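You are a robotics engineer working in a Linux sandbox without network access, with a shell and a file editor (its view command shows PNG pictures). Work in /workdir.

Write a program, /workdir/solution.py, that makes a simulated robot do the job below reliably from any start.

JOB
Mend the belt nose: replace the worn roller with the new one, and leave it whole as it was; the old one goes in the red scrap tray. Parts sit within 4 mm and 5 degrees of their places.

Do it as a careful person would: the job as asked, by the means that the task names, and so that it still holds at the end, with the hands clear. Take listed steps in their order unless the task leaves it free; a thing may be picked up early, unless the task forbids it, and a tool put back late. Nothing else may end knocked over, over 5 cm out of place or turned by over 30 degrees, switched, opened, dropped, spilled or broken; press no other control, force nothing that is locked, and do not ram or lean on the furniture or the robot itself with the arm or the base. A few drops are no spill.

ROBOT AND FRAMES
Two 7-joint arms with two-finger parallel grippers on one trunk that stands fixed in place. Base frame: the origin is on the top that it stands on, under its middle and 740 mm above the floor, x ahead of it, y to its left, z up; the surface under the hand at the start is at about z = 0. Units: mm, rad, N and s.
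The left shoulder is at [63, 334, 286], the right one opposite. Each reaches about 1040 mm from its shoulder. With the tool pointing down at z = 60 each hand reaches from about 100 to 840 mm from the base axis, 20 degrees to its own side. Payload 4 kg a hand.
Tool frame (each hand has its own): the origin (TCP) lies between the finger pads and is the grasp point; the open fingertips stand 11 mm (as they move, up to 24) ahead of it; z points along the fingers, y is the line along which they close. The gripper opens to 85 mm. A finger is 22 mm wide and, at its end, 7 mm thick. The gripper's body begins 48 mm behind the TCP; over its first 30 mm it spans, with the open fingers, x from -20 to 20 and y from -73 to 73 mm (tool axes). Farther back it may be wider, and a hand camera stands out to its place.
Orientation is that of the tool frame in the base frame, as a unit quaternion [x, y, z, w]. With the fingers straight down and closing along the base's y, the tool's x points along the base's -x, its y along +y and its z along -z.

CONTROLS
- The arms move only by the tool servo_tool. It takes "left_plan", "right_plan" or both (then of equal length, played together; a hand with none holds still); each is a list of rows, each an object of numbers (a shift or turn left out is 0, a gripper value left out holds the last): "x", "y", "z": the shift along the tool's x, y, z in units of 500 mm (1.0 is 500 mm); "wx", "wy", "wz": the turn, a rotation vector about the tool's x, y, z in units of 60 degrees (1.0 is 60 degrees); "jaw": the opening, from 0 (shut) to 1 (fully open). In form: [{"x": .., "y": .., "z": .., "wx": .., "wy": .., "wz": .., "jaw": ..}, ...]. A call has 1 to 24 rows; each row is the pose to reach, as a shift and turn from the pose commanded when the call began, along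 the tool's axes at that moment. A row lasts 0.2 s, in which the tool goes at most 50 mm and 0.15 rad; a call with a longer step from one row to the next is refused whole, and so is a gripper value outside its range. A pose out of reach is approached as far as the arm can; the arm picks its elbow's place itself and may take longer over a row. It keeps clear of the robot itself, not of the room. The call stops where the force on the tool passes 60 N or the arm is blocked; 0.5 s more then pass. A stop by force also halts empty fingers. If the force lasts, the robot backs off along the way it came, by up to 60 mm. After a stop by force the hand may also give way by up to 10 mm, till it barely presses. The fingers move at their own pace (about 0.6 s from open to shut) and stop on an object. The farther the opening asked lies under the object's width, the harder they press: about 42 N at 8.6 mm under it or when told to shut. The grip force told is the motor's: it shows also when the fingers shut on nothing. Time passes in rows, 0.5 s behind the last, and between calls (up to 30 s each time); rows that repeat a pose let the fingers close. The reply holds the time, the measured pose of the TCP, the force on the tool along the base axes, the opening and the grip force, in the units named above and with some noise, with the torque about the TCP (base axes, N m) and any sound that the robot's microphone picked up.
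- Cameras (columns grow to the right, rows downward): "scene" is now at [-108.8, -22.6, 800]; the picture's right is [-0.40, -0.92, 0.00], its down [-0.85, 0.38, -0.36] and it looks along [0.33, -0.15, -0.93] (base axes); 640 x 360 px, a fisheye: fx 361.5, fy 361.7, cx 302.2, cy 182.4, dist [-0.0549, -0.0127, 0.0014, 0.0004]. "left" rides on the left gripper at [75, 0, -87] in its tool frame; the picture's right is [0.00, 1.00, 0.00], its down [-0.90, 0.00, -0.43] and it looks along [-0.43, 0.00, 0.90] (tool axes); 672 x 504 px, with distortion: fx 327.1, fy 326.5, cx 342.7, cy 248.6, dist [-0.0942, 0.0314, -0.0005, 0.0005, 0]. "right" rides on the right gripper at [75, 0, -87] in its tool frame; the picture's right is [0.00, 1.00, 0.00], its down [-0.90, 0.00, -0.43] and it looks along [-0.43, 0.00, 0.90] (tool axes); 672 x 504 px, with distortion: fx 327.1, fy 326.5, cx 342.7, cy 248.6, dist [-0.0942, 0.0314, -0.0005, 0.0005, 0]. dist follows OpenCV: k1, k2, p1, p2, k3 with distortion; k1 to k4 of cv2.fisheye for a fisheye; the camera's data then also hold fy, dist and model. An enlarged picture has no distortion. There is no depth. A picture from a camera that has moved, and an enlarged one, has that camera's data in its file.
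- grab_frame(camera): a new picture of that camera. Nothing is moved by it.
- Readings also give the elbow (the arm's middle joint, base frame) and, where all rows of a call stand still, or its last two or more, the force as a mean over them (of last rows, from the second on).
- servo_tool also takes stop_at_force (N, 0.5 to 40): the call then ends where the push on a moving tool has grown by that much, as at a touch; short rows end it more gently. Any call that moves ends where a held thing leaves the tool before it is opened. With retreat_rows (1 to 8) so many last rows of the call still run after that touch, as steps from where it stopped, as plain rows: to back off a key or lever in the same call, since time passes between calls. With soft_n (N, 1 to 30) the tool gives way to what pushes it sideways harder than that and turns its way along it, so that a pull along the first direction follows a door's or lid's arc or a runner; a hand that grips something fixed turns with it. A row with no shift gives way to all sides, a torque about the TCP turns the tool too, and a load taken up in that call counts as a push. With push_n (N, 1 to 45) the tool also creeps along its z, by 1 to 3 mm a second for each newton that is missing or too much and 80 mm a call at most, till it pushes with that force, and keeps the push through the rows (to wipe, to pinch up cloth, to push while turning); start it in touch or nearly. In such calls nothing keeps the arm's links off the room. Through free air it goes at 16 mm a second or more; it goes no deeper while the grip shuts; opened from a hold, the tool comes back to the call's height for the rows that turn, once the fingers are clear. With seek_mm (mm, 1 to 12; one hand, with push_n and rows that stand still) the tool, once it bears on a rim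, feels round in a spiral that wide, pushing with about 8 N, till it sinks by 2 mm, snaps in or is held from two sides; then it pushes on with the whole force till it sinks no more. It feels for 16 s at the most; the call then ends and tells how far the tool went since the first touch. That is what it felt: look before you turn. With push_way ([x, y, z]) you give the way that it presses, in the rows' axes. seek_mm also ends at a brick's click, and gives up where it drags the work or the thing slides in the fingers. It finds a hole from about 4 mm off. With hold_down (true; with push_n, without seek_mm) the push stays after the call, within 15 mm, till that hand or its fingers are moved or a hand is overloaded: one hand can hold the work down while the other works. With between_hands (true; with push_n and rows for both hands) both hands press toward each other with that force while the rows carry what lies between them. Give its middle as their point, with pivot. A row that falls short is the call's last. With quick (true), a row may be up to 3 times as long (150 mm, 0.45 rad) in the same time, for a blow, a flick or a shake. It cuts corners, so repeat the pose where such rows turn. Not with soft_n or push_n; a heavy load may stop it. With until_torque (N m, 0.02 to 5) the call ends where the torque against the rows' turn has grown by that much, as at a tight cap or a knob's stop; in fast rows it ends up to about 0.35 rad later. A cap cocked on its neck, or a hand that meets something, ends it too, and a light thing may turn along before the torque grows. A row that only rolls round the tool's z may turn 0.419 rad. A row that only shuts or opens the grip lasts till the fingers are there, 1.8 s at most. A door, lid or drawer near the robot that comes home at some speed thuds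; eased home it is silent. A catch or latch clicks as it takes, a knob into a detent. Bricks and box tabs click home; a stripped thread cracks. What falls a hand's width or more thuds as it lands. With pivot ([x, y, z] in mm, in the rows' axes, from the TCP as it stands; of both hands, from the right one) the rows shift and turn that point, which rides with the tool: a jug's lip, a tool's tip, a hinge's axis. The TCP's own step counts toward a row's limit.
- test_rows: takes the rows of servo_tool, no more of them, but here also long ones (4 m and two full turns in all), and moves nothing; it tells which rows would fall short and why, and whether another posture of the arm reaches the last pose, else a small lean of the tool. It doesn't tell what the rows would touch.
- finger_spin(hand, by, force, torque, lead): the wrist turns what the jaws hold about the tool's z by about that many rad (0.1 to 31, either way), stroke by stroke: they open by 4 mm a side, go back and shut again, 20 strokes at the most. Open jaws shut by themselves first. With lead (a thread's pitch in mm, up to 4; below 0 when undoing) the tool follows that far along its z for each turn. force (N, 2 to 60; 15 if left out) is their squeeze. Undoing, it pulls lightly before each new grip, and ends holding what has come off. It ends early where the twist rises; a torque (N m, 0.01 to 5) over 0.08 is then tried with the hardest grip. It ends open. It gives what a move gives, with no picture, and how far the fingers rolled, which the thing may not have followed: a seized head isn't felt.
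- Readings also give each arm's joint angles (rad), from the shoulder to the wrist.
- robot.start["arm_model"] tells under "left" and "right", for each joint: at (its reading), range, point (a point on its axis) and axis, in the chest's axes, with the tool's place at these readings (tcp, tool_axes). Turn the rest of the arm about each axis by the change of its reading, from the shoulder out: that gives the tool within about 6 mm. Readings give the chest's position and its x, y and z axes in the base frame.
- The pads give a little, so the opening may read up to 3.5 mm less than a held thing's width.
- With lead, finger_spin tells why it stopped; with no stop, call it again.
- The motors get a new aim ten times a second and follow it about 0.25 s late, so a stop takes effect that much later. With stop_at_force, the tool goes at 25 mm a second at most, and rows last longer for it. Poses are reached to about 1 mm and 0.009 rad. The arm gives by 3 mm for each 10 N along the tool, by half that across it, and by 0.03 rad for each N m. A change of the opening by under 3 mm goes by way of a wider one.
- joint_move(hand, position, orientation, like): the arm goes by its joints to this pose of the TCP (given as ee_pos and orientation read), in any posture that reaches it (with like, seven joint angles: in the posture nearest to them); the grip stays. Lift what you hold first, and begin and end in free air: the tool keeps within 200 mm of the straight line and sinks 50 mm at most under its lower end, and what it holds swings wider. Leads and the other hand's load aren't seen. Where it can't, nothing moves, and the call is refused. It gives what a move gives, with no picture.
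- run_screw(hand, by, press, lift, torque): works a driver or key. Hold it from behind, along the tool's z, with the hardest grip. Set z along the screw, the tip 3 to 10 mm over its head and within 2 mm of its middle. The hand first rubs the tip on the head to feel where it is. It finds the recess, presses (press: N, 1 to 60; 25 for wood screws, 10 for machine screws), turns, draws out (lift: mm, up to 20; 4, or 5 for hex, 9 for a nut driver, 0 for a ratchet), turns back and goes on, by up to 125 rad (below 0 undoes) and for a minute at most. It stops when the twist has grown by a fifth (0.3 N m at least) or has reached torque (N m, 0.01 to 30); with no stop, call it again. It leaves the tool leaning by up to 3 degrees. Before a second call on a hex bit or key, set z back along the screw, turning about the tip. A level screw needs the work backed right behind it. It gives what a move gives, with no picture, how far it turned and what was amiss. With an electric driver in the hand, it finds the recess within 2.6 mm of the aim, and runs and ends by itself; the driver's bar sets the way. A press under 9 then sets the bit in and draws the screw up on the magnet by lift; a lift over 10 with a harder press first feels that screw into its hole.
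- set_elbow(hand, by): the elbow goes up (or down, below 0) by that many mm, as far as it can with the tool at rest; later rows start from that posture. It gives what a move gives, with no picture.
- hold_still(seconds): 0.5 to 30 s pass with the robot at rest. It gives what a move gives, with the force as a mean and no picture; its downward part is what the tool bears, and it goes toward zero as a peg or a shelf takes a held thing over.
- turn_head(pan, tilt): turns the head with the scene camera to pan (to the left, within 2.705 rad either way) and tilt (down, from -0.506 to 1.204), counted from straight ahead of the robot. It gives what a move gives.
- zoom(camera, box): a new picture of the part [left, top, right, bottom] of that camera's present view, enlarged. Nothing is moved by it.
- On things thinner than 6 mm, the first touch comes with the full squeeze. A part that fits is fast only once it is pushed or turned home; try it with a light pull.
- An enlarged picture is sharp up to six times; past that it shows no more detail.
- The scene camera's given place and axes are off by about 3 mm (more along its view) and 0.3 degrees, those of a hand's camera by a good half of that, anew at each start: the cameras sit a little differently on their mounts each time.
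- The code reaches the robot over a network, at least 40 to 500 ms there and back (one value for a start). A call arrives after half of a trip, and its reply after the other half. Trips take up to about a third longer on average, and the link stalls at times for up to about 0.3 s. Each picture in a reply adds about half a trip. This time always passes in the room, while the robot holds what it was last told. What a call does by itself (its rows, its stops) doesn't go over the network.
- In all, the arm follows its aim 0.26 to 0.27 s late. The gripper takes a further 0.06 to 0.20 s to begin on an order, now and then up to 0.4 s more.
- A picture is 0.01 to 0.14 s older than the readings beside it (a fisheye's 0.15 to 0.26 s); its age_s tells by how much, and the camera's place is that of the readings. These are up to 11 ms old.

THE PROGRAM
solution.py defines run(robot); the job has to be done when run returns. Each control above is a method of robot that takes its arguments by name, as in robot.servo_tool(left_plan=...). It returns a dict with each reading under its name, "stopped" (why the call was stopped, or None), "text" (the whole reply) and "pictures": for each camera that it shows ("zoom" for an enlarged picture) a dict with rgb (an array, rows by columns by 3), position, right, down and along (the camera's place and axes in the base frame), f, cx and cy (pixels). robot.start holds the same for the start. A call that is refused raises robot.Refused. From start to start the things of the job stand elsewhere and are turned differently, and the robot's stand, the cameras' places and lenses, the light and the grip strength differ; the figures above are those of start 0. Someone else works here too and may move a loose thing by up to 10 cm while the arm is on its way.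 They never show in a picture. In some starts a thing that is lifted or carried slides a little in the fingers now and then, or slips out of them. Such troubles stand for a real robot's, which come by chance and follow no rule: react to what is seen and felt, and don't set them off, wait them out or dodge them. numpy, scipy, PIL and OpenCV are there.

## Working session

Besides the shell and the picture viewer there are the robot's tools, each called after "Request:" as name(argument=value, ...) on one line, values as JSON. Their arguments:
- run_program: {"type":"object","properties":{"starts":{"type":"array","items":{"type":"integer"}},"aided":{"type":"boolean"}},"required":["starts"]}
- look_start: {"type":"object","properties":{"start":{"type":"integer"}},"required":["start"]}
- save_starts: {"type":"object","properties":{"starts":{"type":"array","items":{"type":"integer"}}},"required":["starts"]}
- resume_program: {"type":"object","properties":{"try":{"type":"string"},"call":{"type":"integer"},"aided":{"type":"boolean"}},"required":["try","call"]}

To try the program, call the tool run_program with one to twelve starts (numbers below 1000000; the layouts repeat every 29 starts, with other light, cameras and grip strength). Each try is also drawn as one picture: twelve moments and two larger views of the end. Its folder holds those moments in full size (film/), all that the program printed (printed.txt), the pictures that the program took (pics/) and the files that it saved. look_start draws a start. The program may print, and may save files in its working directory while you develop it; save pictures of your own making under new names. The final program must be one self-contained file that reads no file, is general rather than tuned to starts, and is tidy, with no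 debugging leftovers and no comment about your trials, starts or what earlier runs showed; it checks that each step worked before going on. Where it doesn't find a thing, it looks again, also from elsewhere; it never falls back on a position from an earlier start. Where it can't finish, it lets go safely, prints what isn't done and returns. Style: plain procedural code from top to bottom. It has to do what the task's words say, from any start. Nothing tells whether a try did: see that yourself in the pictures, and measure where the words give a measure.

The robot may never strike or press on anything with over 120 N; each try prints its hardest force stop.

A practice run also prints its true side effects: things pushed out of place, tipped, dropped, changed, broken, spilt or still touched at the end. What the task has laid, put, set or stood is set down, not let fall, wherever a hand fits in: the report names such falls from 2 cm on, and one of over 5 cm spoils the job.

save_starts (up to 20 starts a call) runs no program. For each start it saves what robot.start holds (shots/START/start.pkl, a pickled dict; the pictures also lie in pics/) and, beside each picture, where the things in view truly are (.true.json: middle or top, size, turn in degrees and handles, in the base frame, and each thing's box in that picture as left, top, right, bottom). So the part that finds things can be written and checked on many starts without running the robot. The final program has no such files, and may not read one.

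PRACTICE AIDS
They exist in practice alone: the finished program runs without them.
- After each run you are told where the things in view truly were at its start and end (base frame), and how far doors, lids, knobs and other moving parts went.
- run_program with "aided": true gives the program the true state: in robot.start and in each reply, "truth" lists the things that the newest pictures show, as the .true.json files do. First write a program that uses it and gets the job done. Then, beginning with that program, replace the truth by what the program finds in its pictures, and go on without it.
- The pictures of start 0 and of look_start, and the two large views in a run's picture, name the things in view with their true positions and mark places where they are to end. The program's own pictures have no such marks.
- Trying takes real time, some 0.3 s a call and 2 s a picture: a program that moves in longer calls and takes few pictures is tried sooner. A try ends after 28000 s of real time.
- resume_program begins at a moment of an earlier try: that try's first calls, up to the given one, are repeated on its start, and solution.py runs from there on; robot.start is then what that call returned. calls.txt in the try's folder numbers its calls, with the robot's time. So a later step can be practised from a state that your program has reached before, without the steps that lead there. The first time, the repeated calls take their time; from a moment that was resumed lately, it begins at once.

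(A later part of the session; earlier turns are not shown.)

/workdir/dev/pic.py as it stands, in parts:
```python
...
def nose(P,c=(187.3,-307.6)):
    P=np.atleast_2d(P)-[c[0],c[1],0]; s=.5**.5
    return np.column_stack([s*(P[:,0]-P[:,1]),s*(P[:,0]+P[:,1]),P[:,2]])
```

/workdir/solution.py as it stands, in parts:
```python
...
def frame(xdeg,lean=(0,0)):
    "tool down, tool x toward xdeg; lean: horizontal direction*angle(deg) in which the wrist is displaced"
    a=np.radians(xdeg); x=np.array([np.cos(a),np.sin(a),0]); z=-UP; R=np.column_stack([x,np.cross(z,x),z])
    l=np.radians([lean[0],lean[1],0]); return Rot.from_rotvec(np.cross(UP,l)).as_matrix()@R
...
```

View /tmp/m.png

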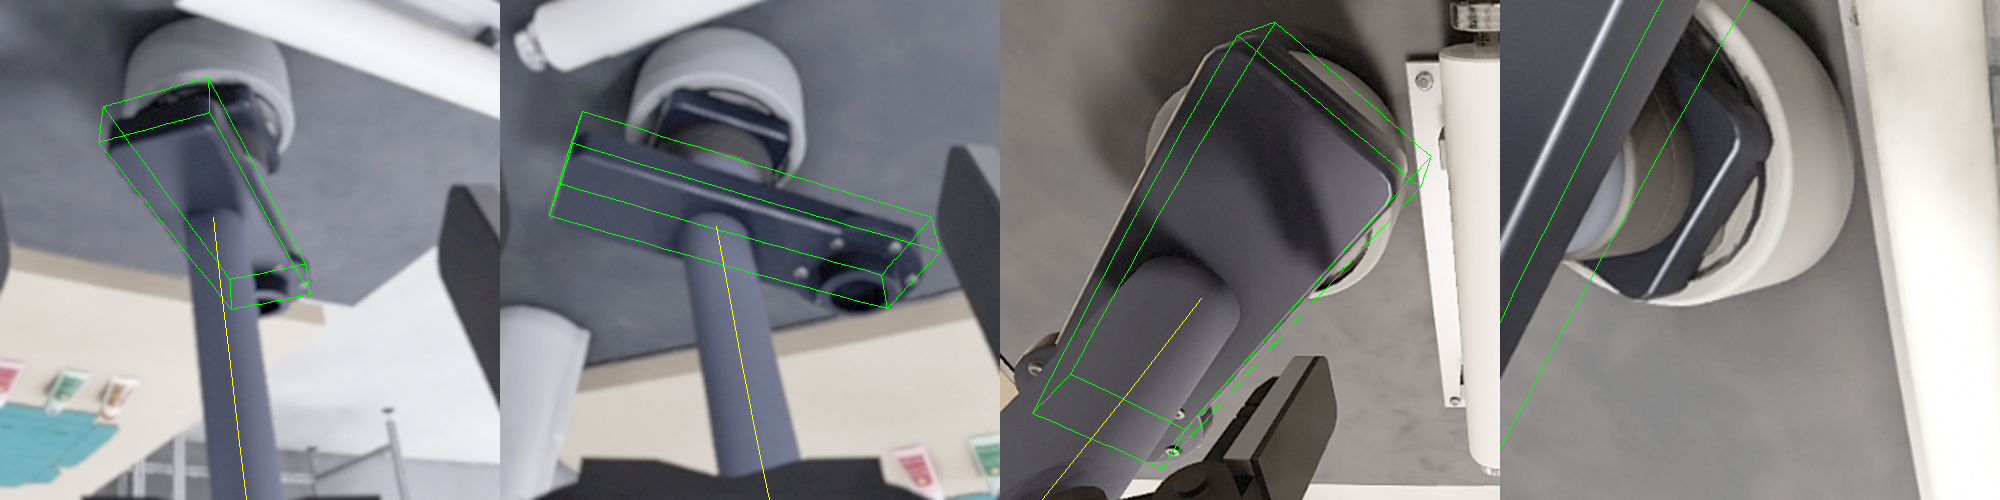

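```bash
cd /workdir; cat > dev/a_head.py <<'EOF'
"""Mend the belt nose: clips off, worn roller into the scrap tray, new roller in, clips on.

The arm that stands next to the nose does all the work, leaning its hand where the
work lies too close to its shoulder. Poses are 4x4 matrices in the base frame, in mm.
"""
from itertools import product
from types import SimpleNamespace

import cv2
import numpy as np
from scipy.optimize import least_squares
from scipy.spatial.transform import Rotation

# Parts. A roller's frame has x along its axis; a clip's frame lies in the middle of its
# mouth, with x along its long side; the nose's frame lies on the table, x along the roller.
RADIUS, BODY, TIP, BEARING = 18.0, 118.0, 134.0, 13.0
AXLE_Z, CRADLE_Z = 40.0, 30.0
POST_X, POST_TOP, CLIP_Z = 132.25, 62.0, 54.0
CAP, TAB = (24.5, 10.5, 0.0, 14.0), (15.0, 7.0, 14.0, 34.0)   # half x, half y, foot, top
TRAY, TRAY_FLOOR, TRAY_RIM = (165.0, 50.0), 4.0, 30.0
LEAFLET = (210.0, 96.0, 265.0)                                # half width, half depth, ridge

UP = np.array([0.0, 0.0, 1.0])
FINGERS_DOWN = np.diag([1.0, -1.0, -1.0, 1.0])
CLIP_OPENING, ROLLER_OPENING = 36.0, 58.0

job = SimpleNamespace()   # the robot, its newest readings and what is known of the things


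class GiveUp(Exception):
    """The job can't be taken any further."""


# ---------------------------------------------------------------- poses

def shift(x=0.0, y=0.0, z=0.0):
    pose = np.eye(4)
    pose[:3, 3] = x, y, z
    return pose


def turn(x=0.0, y=0.0, z=0.0):
    pose = np.eye(4)
    pose[:3, :3] = Rotation.from_rotvec([x, y, z]).as_matrix()
    return pose


def placed(x, y, z, yaw):
    return shift(x, y, z) @ turn(z=yaw)


def yaw_of(pose):
    return np.arctan2(pose[1, 0], pose[0, 0])


def wrap(angle, period=2 * np.pi):
    return (angle + period / 2) % period - period / 2


def apply(pose, points):
    return np.asarray(points, float) @ pose[:3, :3].T + pose[:3, 3]


def gap(a, b):
    """Distance and angle between two poses."""
    return (np.linalg.norm(a[:3, 3] - b[:3, 3]),
            Rotation.from_matrix(a[:3, :3].T @ b[:3, :3]).magnitude())


def straight(a, b, step=40.0, swing=0.12):
    """Poses from a (left out) to b on a straight line."""
    distance, angle = gap(a, b)
    count = max(1, int(np.ceil(max(distance / step, angle / swing))))
    spin = Rotation.from_matrix(a[:3, :3].T @ b[:3, :3]).as_rotvec()
    return [shift(*(b[:3, 3] - a[:3, 3]) * k) @ a @ turn(*spin * k)
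            for k in np.arange(1, count + 1) / count]


EOF
cat > dev/b_plan.py <<'EOF'
# ---------------------------------------------------------------- reach and clearance

def choose_arm():
    """Take the arm whose shoulder is nearest to the nose and read its build."""
    start = job.robot.start
    chest, axes = np.array(start["chest position"]), np.array(start["chest axes"])
    joints = {hand: chest + np.array(model["point"]) @ axes
              for hand, model in start["arm_model"].items()}
    job.hand = min(joints, key=lambda hand: np.linalg.norm(joints[hand][1, :2] - job.nose[:2, 3]))
    job.idle = "left" if job.hand == "right" else "right"
    model, points = start["arm_model"][job.hand], np.array(start["arm_model"][job.hand]["point"])
    job.shoulder = np.append(joints[job.hand][0, :2], joints[job.hand][1, 2])
    job.links = [np.linalg.norm(a - b) for a, b in
                 ((points[3], points[1]), (points[5], points[3]), (model["tcp"], points[5]))]
    job.roll_sign = np.sign(np.dot(model["axis"][6], model["tool_axes"][2]))
    job.idle_joints = np.vstack([joints[job.idle][[0, 1, 3, 5]], start[job.idle + "_ee_pos"]])


def posture(poses):
    """Wrist, elbow, wrist distance and the three wrist angles, with the elbow on top."""
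    upper, fore, hand = job.links
    wrist = poses[:, :3, 3] - hand * poses[:, :3, 2]
    line = wrist - job.shoulder
    span = np.linalg.norm(line, axis=1)
    out = line * [1, 1, 0] / np.linalg.norm(line[:, :2], axis=1)[:, None]
    rise = np.arcsin(line[:, 2] / span) + np.arccos(
        np.clip((upper ** 2 + span ** 2 - fore ** 2) / (2 * upper * span), -1, 1))
    elbow = job.shoulder + upper * (np.cos(rise)[:, None] * out + np.sin(rise)[:, None] * UP)
    along = (wrist - elbow) / np.linalg.norm(wrist - elbow, axis=1)[:, None]
    across = np.cross(out, UP)
    seen = np.stack([np.cross(across, along), across, along], axis=1) @ poses[:, :3, :3]
    angles = (np.arctan2(-seen[:, 1, 2], -seen[:, 0, 2]), np.arccos(np.clip(seen[:, 2, 2], -1, 1)),
              np.arctan2(-seen[:, 2, 1], seen[:, 2, 0]))
    return wrist, elbow, span, angles


def fingertip(opening):
    """How far the fingertips stand ahead of the TCP."""
    return 24.2 - 57 + np.sqrt(57 ** 2 - (opening / 2 - 5) ** 2)


def hand_balls(opening):
    """The hand as balls (x, y, z, radius) in the tool frame."""
    pad, tip = opening / 2, fingertip(opening)
    pairs = [(8, pad + 4, tip - 3, 3.5), (-8, pad + 4, tip - 3, 3.5), (0, pad + 7, tip - 22, 11),
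             (0, pad + 19, tip - 50, 15), (0, 50, -68, 22), (88, 14, -88, 10), (62, 14, -100, 12),
             (90, 12, -108, 14), (62, 28, -158, 26)]
    middle = [(0, 0, -72, 24), (0, 0, -115, 42), (0, 0, -170, 46), (0, 0, -235, 46),
              (0, 0, -305, 52), (-52, 0, -105, 28)]
    return np.array(pairs + [(x, -y, z, r) for x, y, z, r in pairs] + middle, float)


def roller_balls(in_hand):
    xs = np.linspace(-TIP + 10, TIP - 10, 11)
    return np.column_stack([apply(in_hand, np.outer(xs, [1, 0, 0])), np.full(len(xs), RADIUS)])


def clip_balls(in_hand):
    return np.column_stack([apply(in_hand, [(x, 0, 10) for x in (-15, 0, 15)]), [10.0] * 3])


def rod(a, b, radius):
    """A solid is a box (pose, half sizes) rounded off by a radius."""
    a, b = np.asarray(a, float), np.asarray(b, float)
    spin = Rotation.align_vectors([b - a], [UP])[0].as_rotvec()
    return shift(*(a + b) / 2) @ turn(*spin), (0, 0, np.linalg.norm(b - a) / 2), radius


def solids(without=()):
    """What the arm must keep clear of, each thing grown by the room it should be given."""
    trunk = [rod((0, 0, 0), (0, 0, 35), 56), (shift(-18, 0, 95), (92, 30, 13), 8),
             rod((-8, 0, 100), (-160, 0, 750), 32)]
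    known = {"robot": trunk + [rod(a, b, 75) for a, b in zip(job.idle_joints, job.idle_joints[1:])],
             "nose": [(job.nose, (158, 46, 6), 0)]
             + [(job.nose @ shift(x, 0, 31), (8, 21, 31), 3) for x in (-POST_X, POST_X)],
             "tray": [(job.tray, (*TRAY, TRAY_FLOOR), 0)]
             + [(job.tray @ shift(0, s * (TRAY[1] - 2)), (TRAY[0], 2, TRAY_RIM), 2) for s in (-1, 1)]
             + [(job.tray @ shift(s * (TRAY[0] - 2)), (2, TRAY[1], TRAY_RIM), 2) for s in (-1, 1)]}
    if job.leaflet is not None:
        width, depth, height = LEAFLET
        known["leaflet"] = [
            (job.leaflet @ shift(0, s * depth / 2, height / 2) @ turn(x=s * np.arctan2(depth, height)),
             (width, 0, np.hypot(depth, height) / 2), 20) for s in (-1, 1)]
    for name, pose in job.rollers.items():
        known[name] = [(pose, (TIP - 14, 0, 0), RADIUS)]
    for name, pose in job.clips.items():
        known[name] = [(pose, (CAP[0], CAP[1], TAB[3]), 4)] if pose[2, 3] < 20 else [
            (pose @ shift(z=TAB[3] / 2), (CAP[0], CAP[1], TAB[3] / 2), 4)]
    return [solid for name, group in known.items() if name not in without for solid in group]


def distance_to(solid, points):
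    pose, half, radius = solid
    outside = np.abs((points - pose[:3, 3]) @ pose[:3, :3]) - half
    return (np.linalg.norm(np.maximum(outside, 0), axis=-1)
            + np.minimum(outside.max(axis=-1), 0) - radius)


def strain(poses, balls, without=()):
    """For each pose: 0 if it is easy and clear, about 1 if tight, large if it can't be taken."""
    def over(value, scale):
        return (np.maximum(value, 0) / scale) ** 2

    poses = np.asarray(poses)
    wrist, elbow, span, (swivel, bend, roll) = posture(poses)
    cost = (over(264 - span, 9) + over(span - 700, 12) + over(0.32 - bend, 0.15) + over(bend - 1.8, 0.1)
            + over(np.abs(swivel) - 1.0, 0.5) + over(np.abs(roll) - 2.4, 0.2))
    points = np.einsum("nij,mj->nmi", poses[:, :3, :3], balls[:, :3]) + poses[:, None, :3, 3]
    radii = balls[:, 3]
    cost += over(2 - (points[..., 2] - radii).min(axis=1), 1)
    column = rod(job.shoulder * [1, 1, 0], job.shoulder + 20 * UP, 54)
    cost += over(3 - (distance_to(column, points) - radii).min(axis=1), 4)
    forearm = np.stack([wrist + (elbow - wrist) * k for k in (0.25, 0.5, 0.75, 1.0)], axis=1)
    points, radii = np.concatenate([points, forearm], axis=1), np.append(radii, [50] * 4)
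    for solid in solids(without):
        cost += over(3 - (distance_to(solid, points) - radii).min(axis=1), 3)
    return cost


def to_polar(pose, roll):
    """A pose as bearing, distance and height from the arm's foot, lean and wrist roll."""
    x, y = pose[:2, 3] - job.shoulder[:2]
    bearing = np.arctan2(y, x)
    local = turn(z=-bearing) @ pose
    axis = np.cross(-UP, local[:3, 2])
    lean = axis / max(np.linalg.norm(axis), 1e-9) * np.arccos(np.clip(-local[2, 2], -1, 1))
    twist = yaw_of(FINGERS_DOWN @ turn(*-lean) @ local)
    return np.array([bearing, np.hypot(x, y), pose[2, 3], lean[0], lean[1], roll + wrap(twist - roll)])


def from_polar(bearing, distance, height, lean_x, lean_y, twist):
    return (placed(*job.shoulder[:2], 0, bearing) @ shift(distance, 0, height)
            @ turn(lean_x, lean_y) @ FINGERS_DOWN @ turn(z=twist))


def swing_round(a, b, bulge, step, swing):
    """Poses from a to b (both polar) round the arm's foot, never through the wrist's stop."""
    change = np.abs(b - a)
    length = np.linalg.norm([change[0] * (max(a[1], b[1]) + abs(bulge)), change[1] + 3 * abs(bulge), change[2]])
    angle = np.linalg.norm([b[0] - a[0] - b[5] + a[5], change[3], change[4]])
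    count = max(1, int(np.ceil(max(length / step, angle / swing))))
    return [from_polar(*a + (b - a) * k + [0, bulge * np.sin(np.pi * k), 0, 0, 0, 0])
            for k in np.arange(1, count + 1) / count]


def route(goal, balls, without=(), step=35.0, swing=0.11):
    """The lowest clear way from the present pose to a goal: up, round and down."""
    here = tool()
    roll = job.roll_sign * job.reading[job.hand + "_joint angles"][6]
    goal_roll = posture(goal[None])[3][2][0]
    low = min(here[2, 3], goal[2, 3])
    asides = [(0, 0), (35, 0), (-35, 0), (0, 35), (0, -35)]
    best = None
    for rise, aside, bulge in product((0, 25, 50, 80, 120, 180, 260), asides, (0, -50, 50)):
        effort = rise / 100 + (0.2 if any(aside) else 0) + (0.2 if bulge else 0)
        if best and effort >= best[0]:
            continue
        leave = shift(*aside, max(0, low + rise - here[2, 3])) @ here
        arrive = shift(z=max(0, low + rise - goal[2, 3])) @ goal
        way = (straight(here, leave, step, swing)
               + swing_round(to_polar(leave, roll), to_polar(arrive, goal_roll), bulge, step, swing)
               + straight(arrive, goal, step, swing))
        dense = [p for a, b in zip([here] + way, way) for p in straight(a, b, 15, 0.1)]
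        costs = strain([here] + dense, balls, without)
        cost = effort + max(0, costs.max() - max(costs[0], costs[-1]))
        if best is None or cost < best[0]:
            best = cost, way
    dbg("route", round(best[0], 2), len(best[1]))
    if best[0] > 25:
        raise GiveUp("there is no clear way for the hand")
    return best[1]


EOF
cat > dev/c_move.py <<'EOF'
# ---------------------------------------------------------------- moving

def note(reply):
    job.reading = reply
    job.sounds += [line for line in reply["text"].splitlines() if line.startswith("heard")]
    return reply


def heard(sound):
    return any(sound in line for line in job.sounds)


def tool():
    pose = shift(*job.reading[job.hand + "_ee_pos"])
    pose[:3, :3] = Rotation.from_quat(job.reading[job.hand + "_orientation"]).as_matrix()
    return pose


def opening():
    return job.reading[job.hand + "_gripper_width"]


def play(way, jaw=None, rest=2, **options):
    """Run through the poses and come to rest. Returns why the robot stopped early, or None."""
    origin, way = tool(), list(way) + [way[-1]] * rest
    for first in range(0, len(way), 24):
        rows = []
        for pose in way[first:first + 24]:
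            local = np.linalg.inv(origin) @ pose
            spin = Rotation.from_matrix(local[:3, :3]).as_rotvec()
            values = np.append(local[:3, 3] / 500, spin / np.radians(60)).tolist()
            rows.append(dict(zip(("x", "y", "z", "wx", "wy", "wz"), values)))
            if jaw is not None:
                rows[-1]["jaw"] = jaw / 85
        stopped = note(job.robot.servo_tool(**{job.hand + "_plan": rows}, **options))["stopped"]
        log(way[first:first + 24][-1], options)
        if stopped:
            note(job.robot.hold_still(seconds=0.5))
            return stopped
        origin = pose
    return None


def move(goal, step=20.0, **options):
    return play(straight(tool(), goal, step, step / 200), **options)


def feel_to(goal, force, step=4.0, **options):
    """Creep to a pose. True if something was touched on the way."""
    return move(goal, step, stop_at_force=force, **options) is not None


def settle(goal):
    """Take out what error is left at a pose."""
    for _ in range(3):
        distance, angle = gap(tool(), goal)
        if distance < 0.7 and angle < 0.005:
            break
        move(goal)


def set_jaw(width):
    note(job.robot.servo_tool(**{job.hand + "_plan": [{"jaw": width / 85}]}))
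    log(tool(), {"jaw": width})


def travel(goal, jaw=None, load=None, without=()):
    """Go to a pose by a clear way. Returns why the robot stopped early, or None."""
    balls = hand_balls(opening() if jaw is None else max(jaw, opening()))
    if load is not None:
        return play(route(goal, np.vstack([balls, load]), without, 22, 0.08))
    return play(route(goal, balls, without), jaw)


EOF
cat > dev/dbg.py <<'EOF'
np.set_printoptions(precision=1, suppress=True, linewidth=170)
def dbg(*a):
    print("  #", *a)
def log(goal, options):
    r, h = job.reading, job.hand
    d, a = gap(tool(), goal)
    print(f"t={r['time']}", r[h + '_ee_pos'], f"e={d:.1f}/{a:.3f}", 'F', r[h + '_force'], 'T', r[h + '_wrist_torque'], 'w', r[h + '_gripper_width'], r[h + '_grip_force'],
          'q', np.round(r[h + '_joint angles'], 1).tolist(), options or '', [l for l in r['text'].split('\n') if l.startswith('heard')] or '', r['stopped'] or '')
def truth(name, near=None, cam=None):
    r = job.robot.grab_frame(camera=cam or job.hand)
    ts = [t for t in r.get('truth', []) if t['name'] == name]
    if not ts:
        return None if cam else truth(name, near, 'scene')
    t = min(ts, key=lambda t: 0 if near is None else np.linalg.norm(np.array(t['centre']) - near))
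    dbg('truth', name, t['centre'], t['yaw'], t['tilt'], 'in tool', apply(np.linalg.inv(tool()), t['centre']) if hasattr(job, 'hand') else '')
    return t


EOF
cat > dev/t_job.py <<'EOF'
def clip_grip(lean):
    """The tool's pose in a clip's frame."""
    height = TAB[2] + 2.5 + fingertip(2 * TAB[1]) * np.cos(lean) + 11 * abs(np.sin(lean))
    return shift((height - 26) * np.tan(lean), 0, height) @ FINGERS_DOWN @ turn(y=-lean)


def roller_grip(lean, depth, roll):
    return FINGERS_DOWN @ turn(x=roll) @ turn(y=-lean) @ shift(z=-depth)


HALF_TURN = turn(z=np.pi)
LEANS = np.radians(np.arange(-36, 37, 3))


def plan_clip(name, pick, place):
    options = [(flip @ clip_grip(lean), lean) for flip in (np.eye(4), HALF_TURN) for lean in LEANS]
    cost = np.array([(lean / 0.6) ** 2 for _, lean in options])
    for pose in (pick, place):
        cost += strain([pose @ grip for grip, _ in options], hand_balls(CLIP_OPENING), (name,))
        cost += (posture(np.array([pose @ grip for grip, _ in options]))[3][2] / 3) ** 2
    k = np.argmin(cost)
    dbg('clip plan', np.degrees(options[k][1]), k // len(LEANS), cost[k].round(2))
    return options[k][0]


def plan_roller(name, pick, place, release):
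    depths, rolls = (3, 6, 9, 12), np.radians(np.arange(-24, 25, 4))
    grips = np.array([[[flip @ roller_grip(lean, depth, roll) for flip in (np.eye(4), HALF_TURN) for roll in rolls]
                       for depth in depths] for lean in LEANS])
    def costs(pose, widths):
        poses = (pose @ grips).reshape(-1, 4, 4)
        cost = np.maximum(*(strain(poses, hand_balls(w), (name,)) for w in widths)).reshape(grips.shape[:3])
        return cost + (np.tile(rolls, 2) / 0.5) ** 2, posture(poses)[3][2].reshape(grips.shape[:3])
    (a, roll_a), (b, roll_b) = costs(pick, (ROLLER_OPENING, 36)), costs(place, (release, 36))
    total = (a[..., None] + b[..., None, :] + ((roll_a[..., None] - roll_b[..., None, :]) / 2.5) ** 2
             + ((LEANS / 0.6) ** 2)[:, None, None, None] + (np.array(depths) / 12.0)[None, :, None, None] ** 2)
    i, j, k, m = np.unravel_index(np.argmin(total), total.shape)
    dbg('roller plan lean', np.degrees(LEANS[i]).round(), 'depth', depths[j], 'pick', k // len(rolls), np.degrees(rolls[k % len(rolls)]).round(), a[i, j, k].round(2), 'place', m // len(rolls), np.degrees(rolls[m % len(rolls)]).round(), b[i, j, m].round(2), total.min().round(2))
    return grips[i, j, k], grips[i, j, m]


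def parking(name, grip):
    post = job.clips[name]
    spots = [job.nose @ shift(x, y) for x in np.arange(-260, 261, 20) for y in np.arange(-200, 201, 20)]
    spots = [placed(*s[:2, 3], 0, yaw_of(post)) for s in spots]
    xyz = np.array([s[:3, 3] for s in spots])
    cost = strain([s @ grip for s in spots], hand_balls(CLIP_OPENING), (name,)) + np.linalg.norm(xyz[:, :2] - post[:2, 3], axis=1) / 100
    room = np.min([distance_to(s, xyz + 10 * UP) for s in solids((name,))], axis=0)
    cost += (np.maximum(0, 55 - room) / 10) ** 2
    cost += 100 * (np.linalg.norm(xyz[:, :2], axis=1) > np.linalg.norm(job.nose[:2, 3]) + 140) + 100 * (np.abs(xyz[:, 1]) - xyz[:, 0] > 120)
    k = np.argmin(cost)
    dbg('park', xyz[k], cost[k].round(2), room[k].round())
    return spots[k]


def true_clip(name):
    old = job.clips[name]
    t = truth('keeper clip', old[:3, 3] + 17 * UP)
    yaw = yaw_of(old) + wrap(np.radians(t['yaw'] + 90) - yaw_of(old), np.pi)
    return placed(*t['centre'][:2], t['centre'][2] - 17, yaw)


def true_roller(name):
    t = truth(name)
    return placed(*t['centre'], np.radians(t['yaw']))


def take(goal, width, name):
    travel(goal @ shift(z=-45), width)
    feel_to(goal, 10, 8)
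    settle(goal)
    set_jaw(0)


def run(robot):
    job.__dict__.clear()
    job.robot, job.reading, job.sounds = robot, robot.start, []
    note(robot.turn_head(pan=0.0, tilt=1.2))
    tr = robot.grab_frame(camera='scene')['truth']
    get = lambda n: [t for t in tr if t['name'] == n]
    P = lambda t, z=None, d=0: placed(*t['centre'][:2], t['centre'][2] if z is None else z, np.radians(t['yaw'] + d))
    job.nose = P(get('worn roller')[0], 0)
    job.tray = P(get('scrap tray')[0], 0, 90)
    job.leaflet = P(get('leaflet')[0], 0)
    job.rollers = {n: P(get(n)[0]) for n in ('worn roller', 'new roller')}
    choose_arm()
    if np.dot(job.nose[:2, 0], job.nose[:2, 3] - job.shoulder[:2]) < 0:
        job.nose = job.nose @ HALF_TURN
    job.posts = {n: job.nose @ placed(x, 0, CLIP_Z, np.pi / 2) for n, x in (('far clip', POST_X), ('near clip', -POST_X))}
    job.clips = dict(job.posts)
    for name in job.posts:
        post = job.posts[name]
        grip = plan_clip(name, post, post)
        spot = parking(name, grip)
        take(post @ grip, CLIP_OPENING, name)
        move(shift(z=16) @ tool(), 5)
        del job.clips[name]
        truth('keeper clip', tool()[:3, 3])
        travel(shift(z=10) @ spot @ grip, load=clip_balls(np.linalg.inv(grip)))
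        truth('keeper clip', tool()[:3, 3])
        feel_to(shift(z=-8) @ spot @ grip, 3, 3)
        set_jaw(CLIP_OPENING)
        move(tool() @ shift(z=-35))
        job.clips[name] = spot
    name = 'worn roller'
    bed = job.tray @ shift(z=TRAY_FLOOR + RADIUS)
    grip, lay = plan_roller(name, job.rollers[name], bed, 48)
    take(job.rollers.pop(name) @ grip, ROLLER_OPENING, name)
    move(shift(z=45) @ tool(), 8)
    truth(name)
    travel(shift(z=40) @ bed @ lay, load=roller_balls(np.linalg.inv(grip)))
    truth(name); truth('scrap tray')
    feel_to(shift(z=-6) @ bed @ lay, 4)
    set_jaw(48)
    move(tool() @ shift(z=-50))
    job.rollers[name] = bed
    name = 'new roller'
    seat = job.nose @ shift(z=AXLE_Z)
    for i in range(3):
        grip, lay = plan_roller(name, job.rollers[name], seat, 50)
        travel(job.rollers[name] @ grip @ shift(z=-60), ROLLER_OPENING)
        now = true_roller(name)
        moved = np.linalg.norm(now[:3, 3] - job.rollers[name][:3, 3]) > 3
        job.rollers[name] = now if moved else job.rollers[name]
        if not moved: break
    take(job.rollers.pop(name) @ grip, ROLLER_OPENING, name)
    move(shift(z=18) @ tool(), 6)
    truth(name)
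    tilt = np.radians(6)
    def dipped(x, z):
        return job.nose @ shift(TIP + x, 0, z) @ turn(y=tilt) @ shift(-TIP) @ lay
    zt = POST_TOP + BEARING - 7
    travel(dipped(-10, zt + 20), load=roller_balls(np.linalg.inv(grip)))
    truth(name)
    feel_to(dipped(-10, zt), 4)
    settle(dipped(-10, zt))
    feel_to(dipped(12, zt), 3, 1.5)
    end = np.linalg.inv(job.nose) @ tool() @ np.linalg.inv(lay) @ shift(TIP)
    dbg('end at', end[:3, 3])
    truth(name)
    slide = end[0, 3] - TIP - 2.0
    level = job.nose @ shift(slide, 0, zt) @ lay
    move(dipped(slide, zt))
    feel_to(level, 6, 3)
    truth(name)
    job.sounds = []
    feel_to(job.nose @ shift(slide, 0, AXLE_Z - 3) @ lay, 10, 3)
    dbg('seated at', (np.linalg.inv(job.nose) @ tool() @ np.linalg.inv(lay))[:3, 3])
    truth(name)
    set_jaw(50)
    move(tool() @ shift(z=-55))
    job.rollers[name] = seat
    truth(name)
    for name in reversed(job.posts):
        post = job.posts[name]
        for i in range(3):
            grip = plan_clip(name, job.clips[name], post)
            travel(job.clips[name] @ grip @ shift(z=-45), CLIP_OPENING)
            now = true_clip(name)
            moved = np.linalg.norm(now[:3, 3] - job.clips[name][:3, 3]) > 3
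            job.clips[name] = now
            if not moved: break
        take(job.clips.pop(name) @ grip, CLIP_OPENING, name)
        move(shift(z=10) @ tool(), 5)
        travel(shift(z=16) @ post @ grip, load=clip_balls(np.linalg.inv(grip)))
        settle(shift(z=12) @ post @ grip)
        truth('keeper clip', tool()[:3, 3])
        feel_to(shift(z=-6) @ post @ grip, 14, 2)
        dbg('clip at', (np.linalg.inv(post) @ tool() @ np.linalg.inv(grip))[:3, 3])
        set_jaw(CLIP_OPENING)
        move(tool() @ shift(z=-45))
        job.clips[name] = post
        truth('keeper clip', tool()[:3, 3])
    move(shift(z=100) @ tool())
EOF
cat dev/a_head.py dev/dbg.py dev/b_plan.py dev/c_move.py dev/t_job.py > solution.py; python3 -c "import scipy;print(scipy.__version__)"; python3 -c "import solution"
```

```text
1.16.1
```

Request:
run_program(starts=[4], aided=true)

```text
start 4: the program ran to its end; ended at 189 s after 110 calls; force stops 0; side effects: none; picture: runs/007_start4/film.png
truly, at the start (base frame, mm): new roller middle [18.0, -110.0, 30.0], turned 45.0 degrees; keeper clip middle [94.0, -214.0, 71.0], turned -45.0 degrees; keeper clip middle [281.0, -401.0, 71.0], turned -45.0 degrees; worn roller middle [187.0, -308.0, 40.0], turned -45.0 degrees; red scrap tray top [393.0, -491.0, 4.0], turned -45.0 degrees; leaflet middle [428.0, -66.0, 133.0], turned -50.0 degrees; scrap tray middle [393.0, -491.0, 15.0], turned -45.0 degrees
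truly, at the end (base frame, mm): new roller middle [173.0, -310.0, 26.0], turned -29.0 degrees; keeper clip middle [94.0, -214.0, 71.0], turned -45.0 degrees; keeper clip middle [281.0, -401.0, 71.0], turned -45.0 degrees; worn roller middle [393.0, -490.0, 22.0], turned -135.0 degrees; red scrap tray top [393.0, -491.0, 4.0], turned -45.0 degrees; scrap tray middle [393.0, -491.0, 15.0], turned -45.0 degrees; leaflet middle [428.0, -66.0, 133.0], turned -50.0 degrees
ip plan 6.000000000000001 0 0.14
  # route 0.0 14
t=162.5 [361.6, -330.9, 87.2] e=1.2/0.002 F [0.0, 0.7, -0.7] T [-0.02, -0.02, 0.01] w 35.9 0.0 q [0.1, 0.4, 0.1, 2.2, 0.1, 0.6, 0.7]   
  # truth keeper clip [359.0, -336.0, 17.0] -45.0 0 in tool [ 2.   1.8 70.4]
  # route 0.0 3
t=164.4 [363.5, -330.9, 86.1] e=0.7/0.002 F [-0.5, 0.4, -0.5] T [0.05, 0.0, 0.03] w 35.9 0.0 q [0.1, 0.4, 0.1, 2.2, 0.1, 0.6, 0.7]   
t=167.2 [360.0, -335.0, 42.5] e=0.9/0.009 F [-0.2, -0.1, 0.4] T [0.01, 0.02, 0.0] w 35.9 0.1 q [0.1, 0.5, 0.1, 2.3, 0.1, 0.4, 0.7] {'stop_at_force': 10}  
t=168.5 [359.8, -335.1, 41.5] e=0.5/0.004 F [-0.4, 0.2, 0.0] T [-0.01, 0.02, -0.03] w 35.9 0.1 q [0.1, 0.5, 0.1, 2.3, 0.1, 0.4, 0.7]   
t=169.8 [359.8, -335.1, 41.5] e=0.0/0.000 F [-0.2, 0.1, 0.9] T [0.02, -0.01, -0.02] w 14.2 20.6 q [0.1, 0.5, 0.1, 2.3, 0.1, 0.4, 0.7] {'jaw': 0}  
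t=171.2 [360.1, -336.1, 50.9] e=1.2/0.000 F [-0.2, 0.7, 0.0] T [-0.01, 0.0, -0.03] w 14.2 20.4 q [0.1, 0.5, 0.1, 2.2, 0.1, 0.5, 0.7]   
  # route 0.45 15
t=175.6 [282.8, -401.2, 110.9] e=1.6/0.004 F [0.4, 0.3, -1.0] T [0.01, -0.03, 0.03] w 14.2 20.5 q [-0.1, 0.2, 0.1, 2.4, 0.1, 0.6, 0.9]   
t=176.8 [281.6, -400.1, 108.8] e=1.1/0.005 F [0.7, 0.1, 0.3] T [-0.01, -0.02, -0.02] w 14.2 20.4 q [-0.1, 0.2, 0.1, 2.4, 0.1, 0.5, 0.9]   
t=178.1 [281.7, -400.2, 107.8] e=0.2/0.008 F [0.4, 0.0, -0.6] T [-0.02, -0.01, -0.01] w 14.2 20.7 q [-0.1, 0.2, 0.1, 2.4, 0.1, 0.5, 0.9]   
t=179.3 [281.6, -400.2, 107.7] e=0.2/0.005 F [-1.1, 0.8, -0.2] T [0.01, 0.0, 0.01] w 14.2 21.1 q [-0.1, 0.2, 0.1, 2.4, 0.1, 0.5, 0.9]   
  # truth keeper clip [281.0, -401.0, 83.0] -45.0 0 in tool [ 1.7  0.2 24.7]
t=182.4 [281.6, -400.1, 95.2] e=5.5/0.007 F [1.1, -0.5, -0.4] T [-0.05, 0.01, 0.02] w 14.2 20.8 q [-0.1, 0.3, 0.1, 2.4, 0.1, 0.5, 0.9] {'stop_at_force': 14} ['heard: snap'] stopped in row 11 (right hand): the force on the tool changed by as much as was asked; the commanded pose now lies on the row's line, as far along as the tool got
  # clip at [ 0.4  0.3 -0.5]
t=184.8 [281.6, -400.1, 95.2] e=0.0/0.000 F [0.5, 0.3, 0.6] T [0.01, 0.03, 0.0] w 35.7 0.2 q [-0.1, 0.3, 0.1, 2.4, 0.1, 0.5, 0.9] {'jaw': 36.0}  
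t=186.5 [284.7, -396.9, 140.4] e=0.4/0.000 F [-0.1, -0.6, 0.2] T [0.01, -0.02, 0.0] w 35.7 0.0 q [-0.1, 0.2, 0.1, 2.4, 0.1, 0.7, 0.9]   
  # truth keeper clip [281.0, -401.0, 71.0] -45.0 0 in tool [ 1.4  0.4 69.6]
t=188.7 [283.4, -398.2, 240.1] e=1.9/0.000 F [-0.1, 1.2, -0.3] T [-0.01, 0.03, 0.03] w 35.7 0.1 q [-0.1, -0.1, 0.1, 2.2, 0.1, 1.1, 0.9]
```

```bash
cd /workdir; cat > show.sh <<'EOF'
#!/bin/bash
# compact log view: show.sh RUN from to
sed -e 's/stopped in row \([0-9]*\) (.* hand): the force on the tool changed.*/TOUCH\1/' -e "s/'stop_at_force'/sf/" -e 's/ q \[[^]]*\]//' -e 's/, / /g' runs/$1*/printed.txt | sed -n "${2:-1},${3:-9999}p" | cut -c1-${4:-190}
EOF
chmod +x show.sh; ./show.sh 007 30 88
```

```text
  # truth keeper clip [157.0 -137.0 27.0] -45.0 0 in tool [ 3.7 -0.6 26.9]
t=46.1 [164.0 -132.0 43.1] e=8.1/0.001 F [0.2 0.2 0.3] T [0.02 -0.01 0.03] w 14.1 20.6 {sf: 3}  TOUCH6
t=48.3 [163.9 -132.1 43.1] e=0.0/0.000 F [-1.0 -0.1 0.0] T [0.01 0.0 0.04] w 35.8 0.0 {'jaw': 36.0}  
t=49.8 [173.2 -122.5 75.3] e=0.9/0.000 F [0.2 0.4 0.1] T [-0.01 0.0 0.02] w 35.8 0.1   
  # roller plan lean -15.0 depth 9 pick 1 20.0 0.49 place 0 0.0 0.18 1.42
  # route 0.0 16
t=56.0 [211.2 -304.6 88.5] e=1.9/0.006 F [-0.8 0.9 -0.1] T [0.0 0.03 0.0] w 58.0 0.1   
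t=58.9 [190.6 -307.4 49.5] e=1.3/0.007 F [0.6 0.9 -0.1] T [-0.01 0.02 -0.01] w 58.0 0.0 {sf: 10}  
t=60.1 [190.6 -308.0 47.5] e=0.8/0.006 F [0.2 0.4 0.2] T [0.02 0.03 0.01] w 58.0 0.1   
t=61.4 [190.7 -308.1 47.4] e=0.9/0.009 F [-1.3 0.4 0.3] T [0.01 0.03 -0.02] w 58.0 0.1   
t=62.8 [190.8 -307.0 48.4] e=0.6/0.005 F [0.1 -0.4 0.4] T [-0.02 -0.07 0.0] w 58.0 0.1   
t=64.5 [191.1 -307.0 48.4] e=0.0/0.000 F [1.8 0.3 3.6] T [0.11 0.07 0.09] w 35.5 20.7 {'jaw': 0}  
t=66.8 [191.1 -306.7 93.9] e=0.6/0.003 F [-0.2 -0.2 -4.3] T [-0.01 -0.04 -0.02] w 35.5 20.9   
  # truth worn roller [187.0 -308.0 82.0] -45.0 4 in tool [-1.2  0.5 12.6]
  # route 0.25 24
t=72.7 [392.0 -494.6 69.9] e=2.2/0.006 F [0.0 -0.4 -3.3] T [-0.02 0.05 -0.03] w 35.5 21.1   
t=73.7 [392.0 -494.4 69.8] e=2.1/0.006 F [0.2 0.8 -3.8] T [-0.03 0.01 0.0] w 35.5 20.4   
  # truth worn roller [393.0 -493.0 55.0] -135.0 16 in tool [-2.2 -0.2 14.7]
  # truth scrap tray [393.0 -491.0 15.0] -45.0 0 in tool [-11.1  -1.4  53.8]
t=77.0 [391.3 -491.7 36.3] e=11.6/0.002 F [0.0 -1.2 -2.6] T [0.03 -0.05 0.01] w 35.5 21.1 {sf: 4}  TOUCH11
t=79.3 [391.5 -491.8 36.4] e=0.0/0.000 F [-0.5 0.2 -0.1] T [-0.01 0.02 -0.01] w 48.4 0.1 {'jaw': 48}  
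t=81.0 [380.9 -500.8 84.5] e=1.4/0.000 F [0.1 -0.4 0.6] T [-0.02 0.0 0.0] w 48.4 0.1   
  # roller plan lean 24.0 depth 3 pick 0 16.0 0.33 place 0 -12.0 0.22 1.27
  # route 0.0 25
t=88.5 [48.0 -103.6 87.6] e=2.4/0.003 F [-0.4 0.8 0.8] T [-0.03 -0.04 0.0] w 58.4 0.1   
t=89.7 [48.4 -103.4 87.5] e=2.4/0.003 F [-0.3 -0.2 0.8] T [0.02 0.0 0.0] w 58.4 0.0   
  # truth new roller [18.0 -110.0 30.0] 45.0 0 in tool [ 0.5 -0.2 65.4]
  # route 0.0 3
t=91.6 [40.2 -105.1 71.2] e=1.0/0.003 F [-1.0 -0.1 0.3] T [0.01 0.01 0.01] w 58.4 0.1   
t=94.4 [21.1 -108.6 35.3] e=3.3/0.008 F [3.0 -0.2 6.9] T [-0.12 -0.25 0.05] w 59.1 2.0 {sf: 10}  
t=96.2 [21.3 -110.9 33.5] e=2.4/0.008 F [4.9 -2.1 11.4] T [-0.22 -0.39 0.03] w 61.1 4.3   
t=97.4 [19.5 -110.2 32.6] e=0.5/0.008 F [5.3 -2.9 11.4] T [-0.22 -0.4 0.04] w 61.5 4.4   
t=98.7 [17.5 -110.0 31.6] e=2.2/0.011 F [5.1 -2.9 7.5] T [-0.16 -0.25 0.02] w 61.4 3.1   
t=100.7 [17.8 -108.6 34.9] e=0.0/0.000 F [3.8 -2.2 17.4] T [-0.1 -0.28 0.2] w 37.5 19.8 {'jaw': 0}  
t=102.3 [15.7 -108.7 48.2] e=5.1/0.012 F [0.2 0.2 -3.4] T [0.03 0.01 0.0] w 35.9 17.4   
  # truth new roller [14.0 -109.0 45.0] 44.0 8 in tool [0.1 0.  3.6]
  # route 0.45 25
t=108.6 [181.7 -301.2 103.9] e=1.1/0.006 F [0.9 0.3 -4.2] T [-0.02 0.0 0.02] w 35.9 17.0   
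t=109.8 [181.9 -300.9 103.8] e=1.4/0.006 F [0.3 -0.8 -4.5] T [0.03 -0.01 0.0] w 35.9 16.9   
  # truth new roller [180.0 -300.0 101.0] -46.0 22 in tool [-0.3  0.1  3.5]
t=112.1 [182.6 -302.1 85.5] e=1.2/0.004 F [0.4 0.4 -3.3] T [0.02 -0.01 0.01] w 35.9 16.9 {sf: 4}  
t=113.4 [182.5 -301.7 84.7] e=0.7/0.004 F [-0.2 1.4 -3.7] T [-0.01 -0.03 0.01] w 35.9 17.1   
t=114.6 [182.3 -303.0 84.6] e=1.0/0.004 F [-1.3 0.2 -4.7] T [0.03 -0.01 0.01] w 35.9 16.7   
t=115.9 [181.3 -302.8 84.5] e=0.9/0.012 F [-0.2 -0.2 -3.5] T [0.01 0.03 -0.01] w 35.6 16.6   
t=117.4 [183.1 -303.7 84.4] e=20.0/0.011 F [-1.0 0.9 -4.4] T [0.03 0.0 -0.01] w 35.6 17.0 {sf: 3}  TOUCH4
  # end at [125.8  -1.   67.4]
  # truth new roller [181.0 -303.0 81.0] -46.0 22 in tool [0.2 0.2 4. ]
t=120.0 [181.5 -302.7 84.6] e=0.8/0.010 F [-0.3 0.5 -3.5] T [-0.01 0.01 -0.02] w 35.6 17.3   
t=122.4 [180.2 -299.7 70.4] e=1.8/0.013 F [-1.7 1.6 -1.3] T [0.17 0.12 0.03] w 35.6 16.4 {sf: 6}  
  # truth new roller [179.0 -299.0 67.0] -46.0 22 in tool [ 0.2 -0.4  3.6]
t=125.0 [178.6 -300.7 54.2] e=14.7/0.010 F [0.0 -0.3 -3.2] T [0.08 0.04 0.04] w 35.6 17.3 {sf: 10}  TOUCH8
  # seated at [-12.4  -1.4  51.5]
  # truth new roller [177.0 -300.0 50.0] -47.0 23 in tool [ 0.3 -0.3  4.5]
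t=127.4 [178.5 -300.7 54.2] e=0.0/0.000 F [-0.1 0.1 -0.1] T [0.01 0.02 -0.02] w 50.7 0.1 {'jaw': 50}  
t=129.0 [201.5 -308.4 103.9] e=1.1/0.000 F [0.0 0.6 -0.4] T [0.02 -0.01 -0.03] w 50.7 0.0   
  # truth new roller [176.0 -300.0 50.0] -46.0 22 in tool [ 0.7  0.5 60.2]
  # clip plan 24.000000000000004 0 0.5
  # route 0.0 17
t=134.2 [177.1 -119.5 83.4] e=0.9/0.005 F [0.1 -0.6 0.1] T [0.03 0.04 -0.01] w 36.6 0.0   
```

```bash
cd /workdir; python3 - <<'EOF'
import re
s=open('dev/t_job.py').read()
a=s.index("    tilt = np.radians(6)"); b=s.index("    job.sounds = []\n    feel_to(job.nose")
s=s[:a]+'''    travel(shift(z=48) @ seat @ lay, load=roller_balls(np.linalg.inv(grip)))
    settle(shift(z=42) @ seat @ lay)
    truth(name)
    slide = 0
'''+s[b:]
s=s.replace("    choose_arm()\n","    choose_arm()\n    job.cradle = job.rollers['new roller'] @ shift(z=-30) if job.rollers['new roller'][2, 3] > 25 else None\n")
open('dev/t_job.py','w').write(s)
s=open('dev/b_plan.py').read()
s=s.replace("    for name, pose in job.rollers.items():","    if job.cradle is not None:\n        known['cradle'] = [(job.cradle, (106, 35, 6), 0)]\n    for name, pose in job.rollers.items():")
open('dev/b_plan.py','w').write(s)
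s=open('dev/dbg.py').read()
s=s.replace("t['tilt'], 'in tool'","t['tilt'], t['foot_top_z'], 'in tool'")
open('dev/dbg.py','w').write(s)
EOF
cat dev/a_head.py dev/dbg.py dev/b_plan.py dev/c_move.py dev/t_job.py > solution.py
```

```text
(no output)
```

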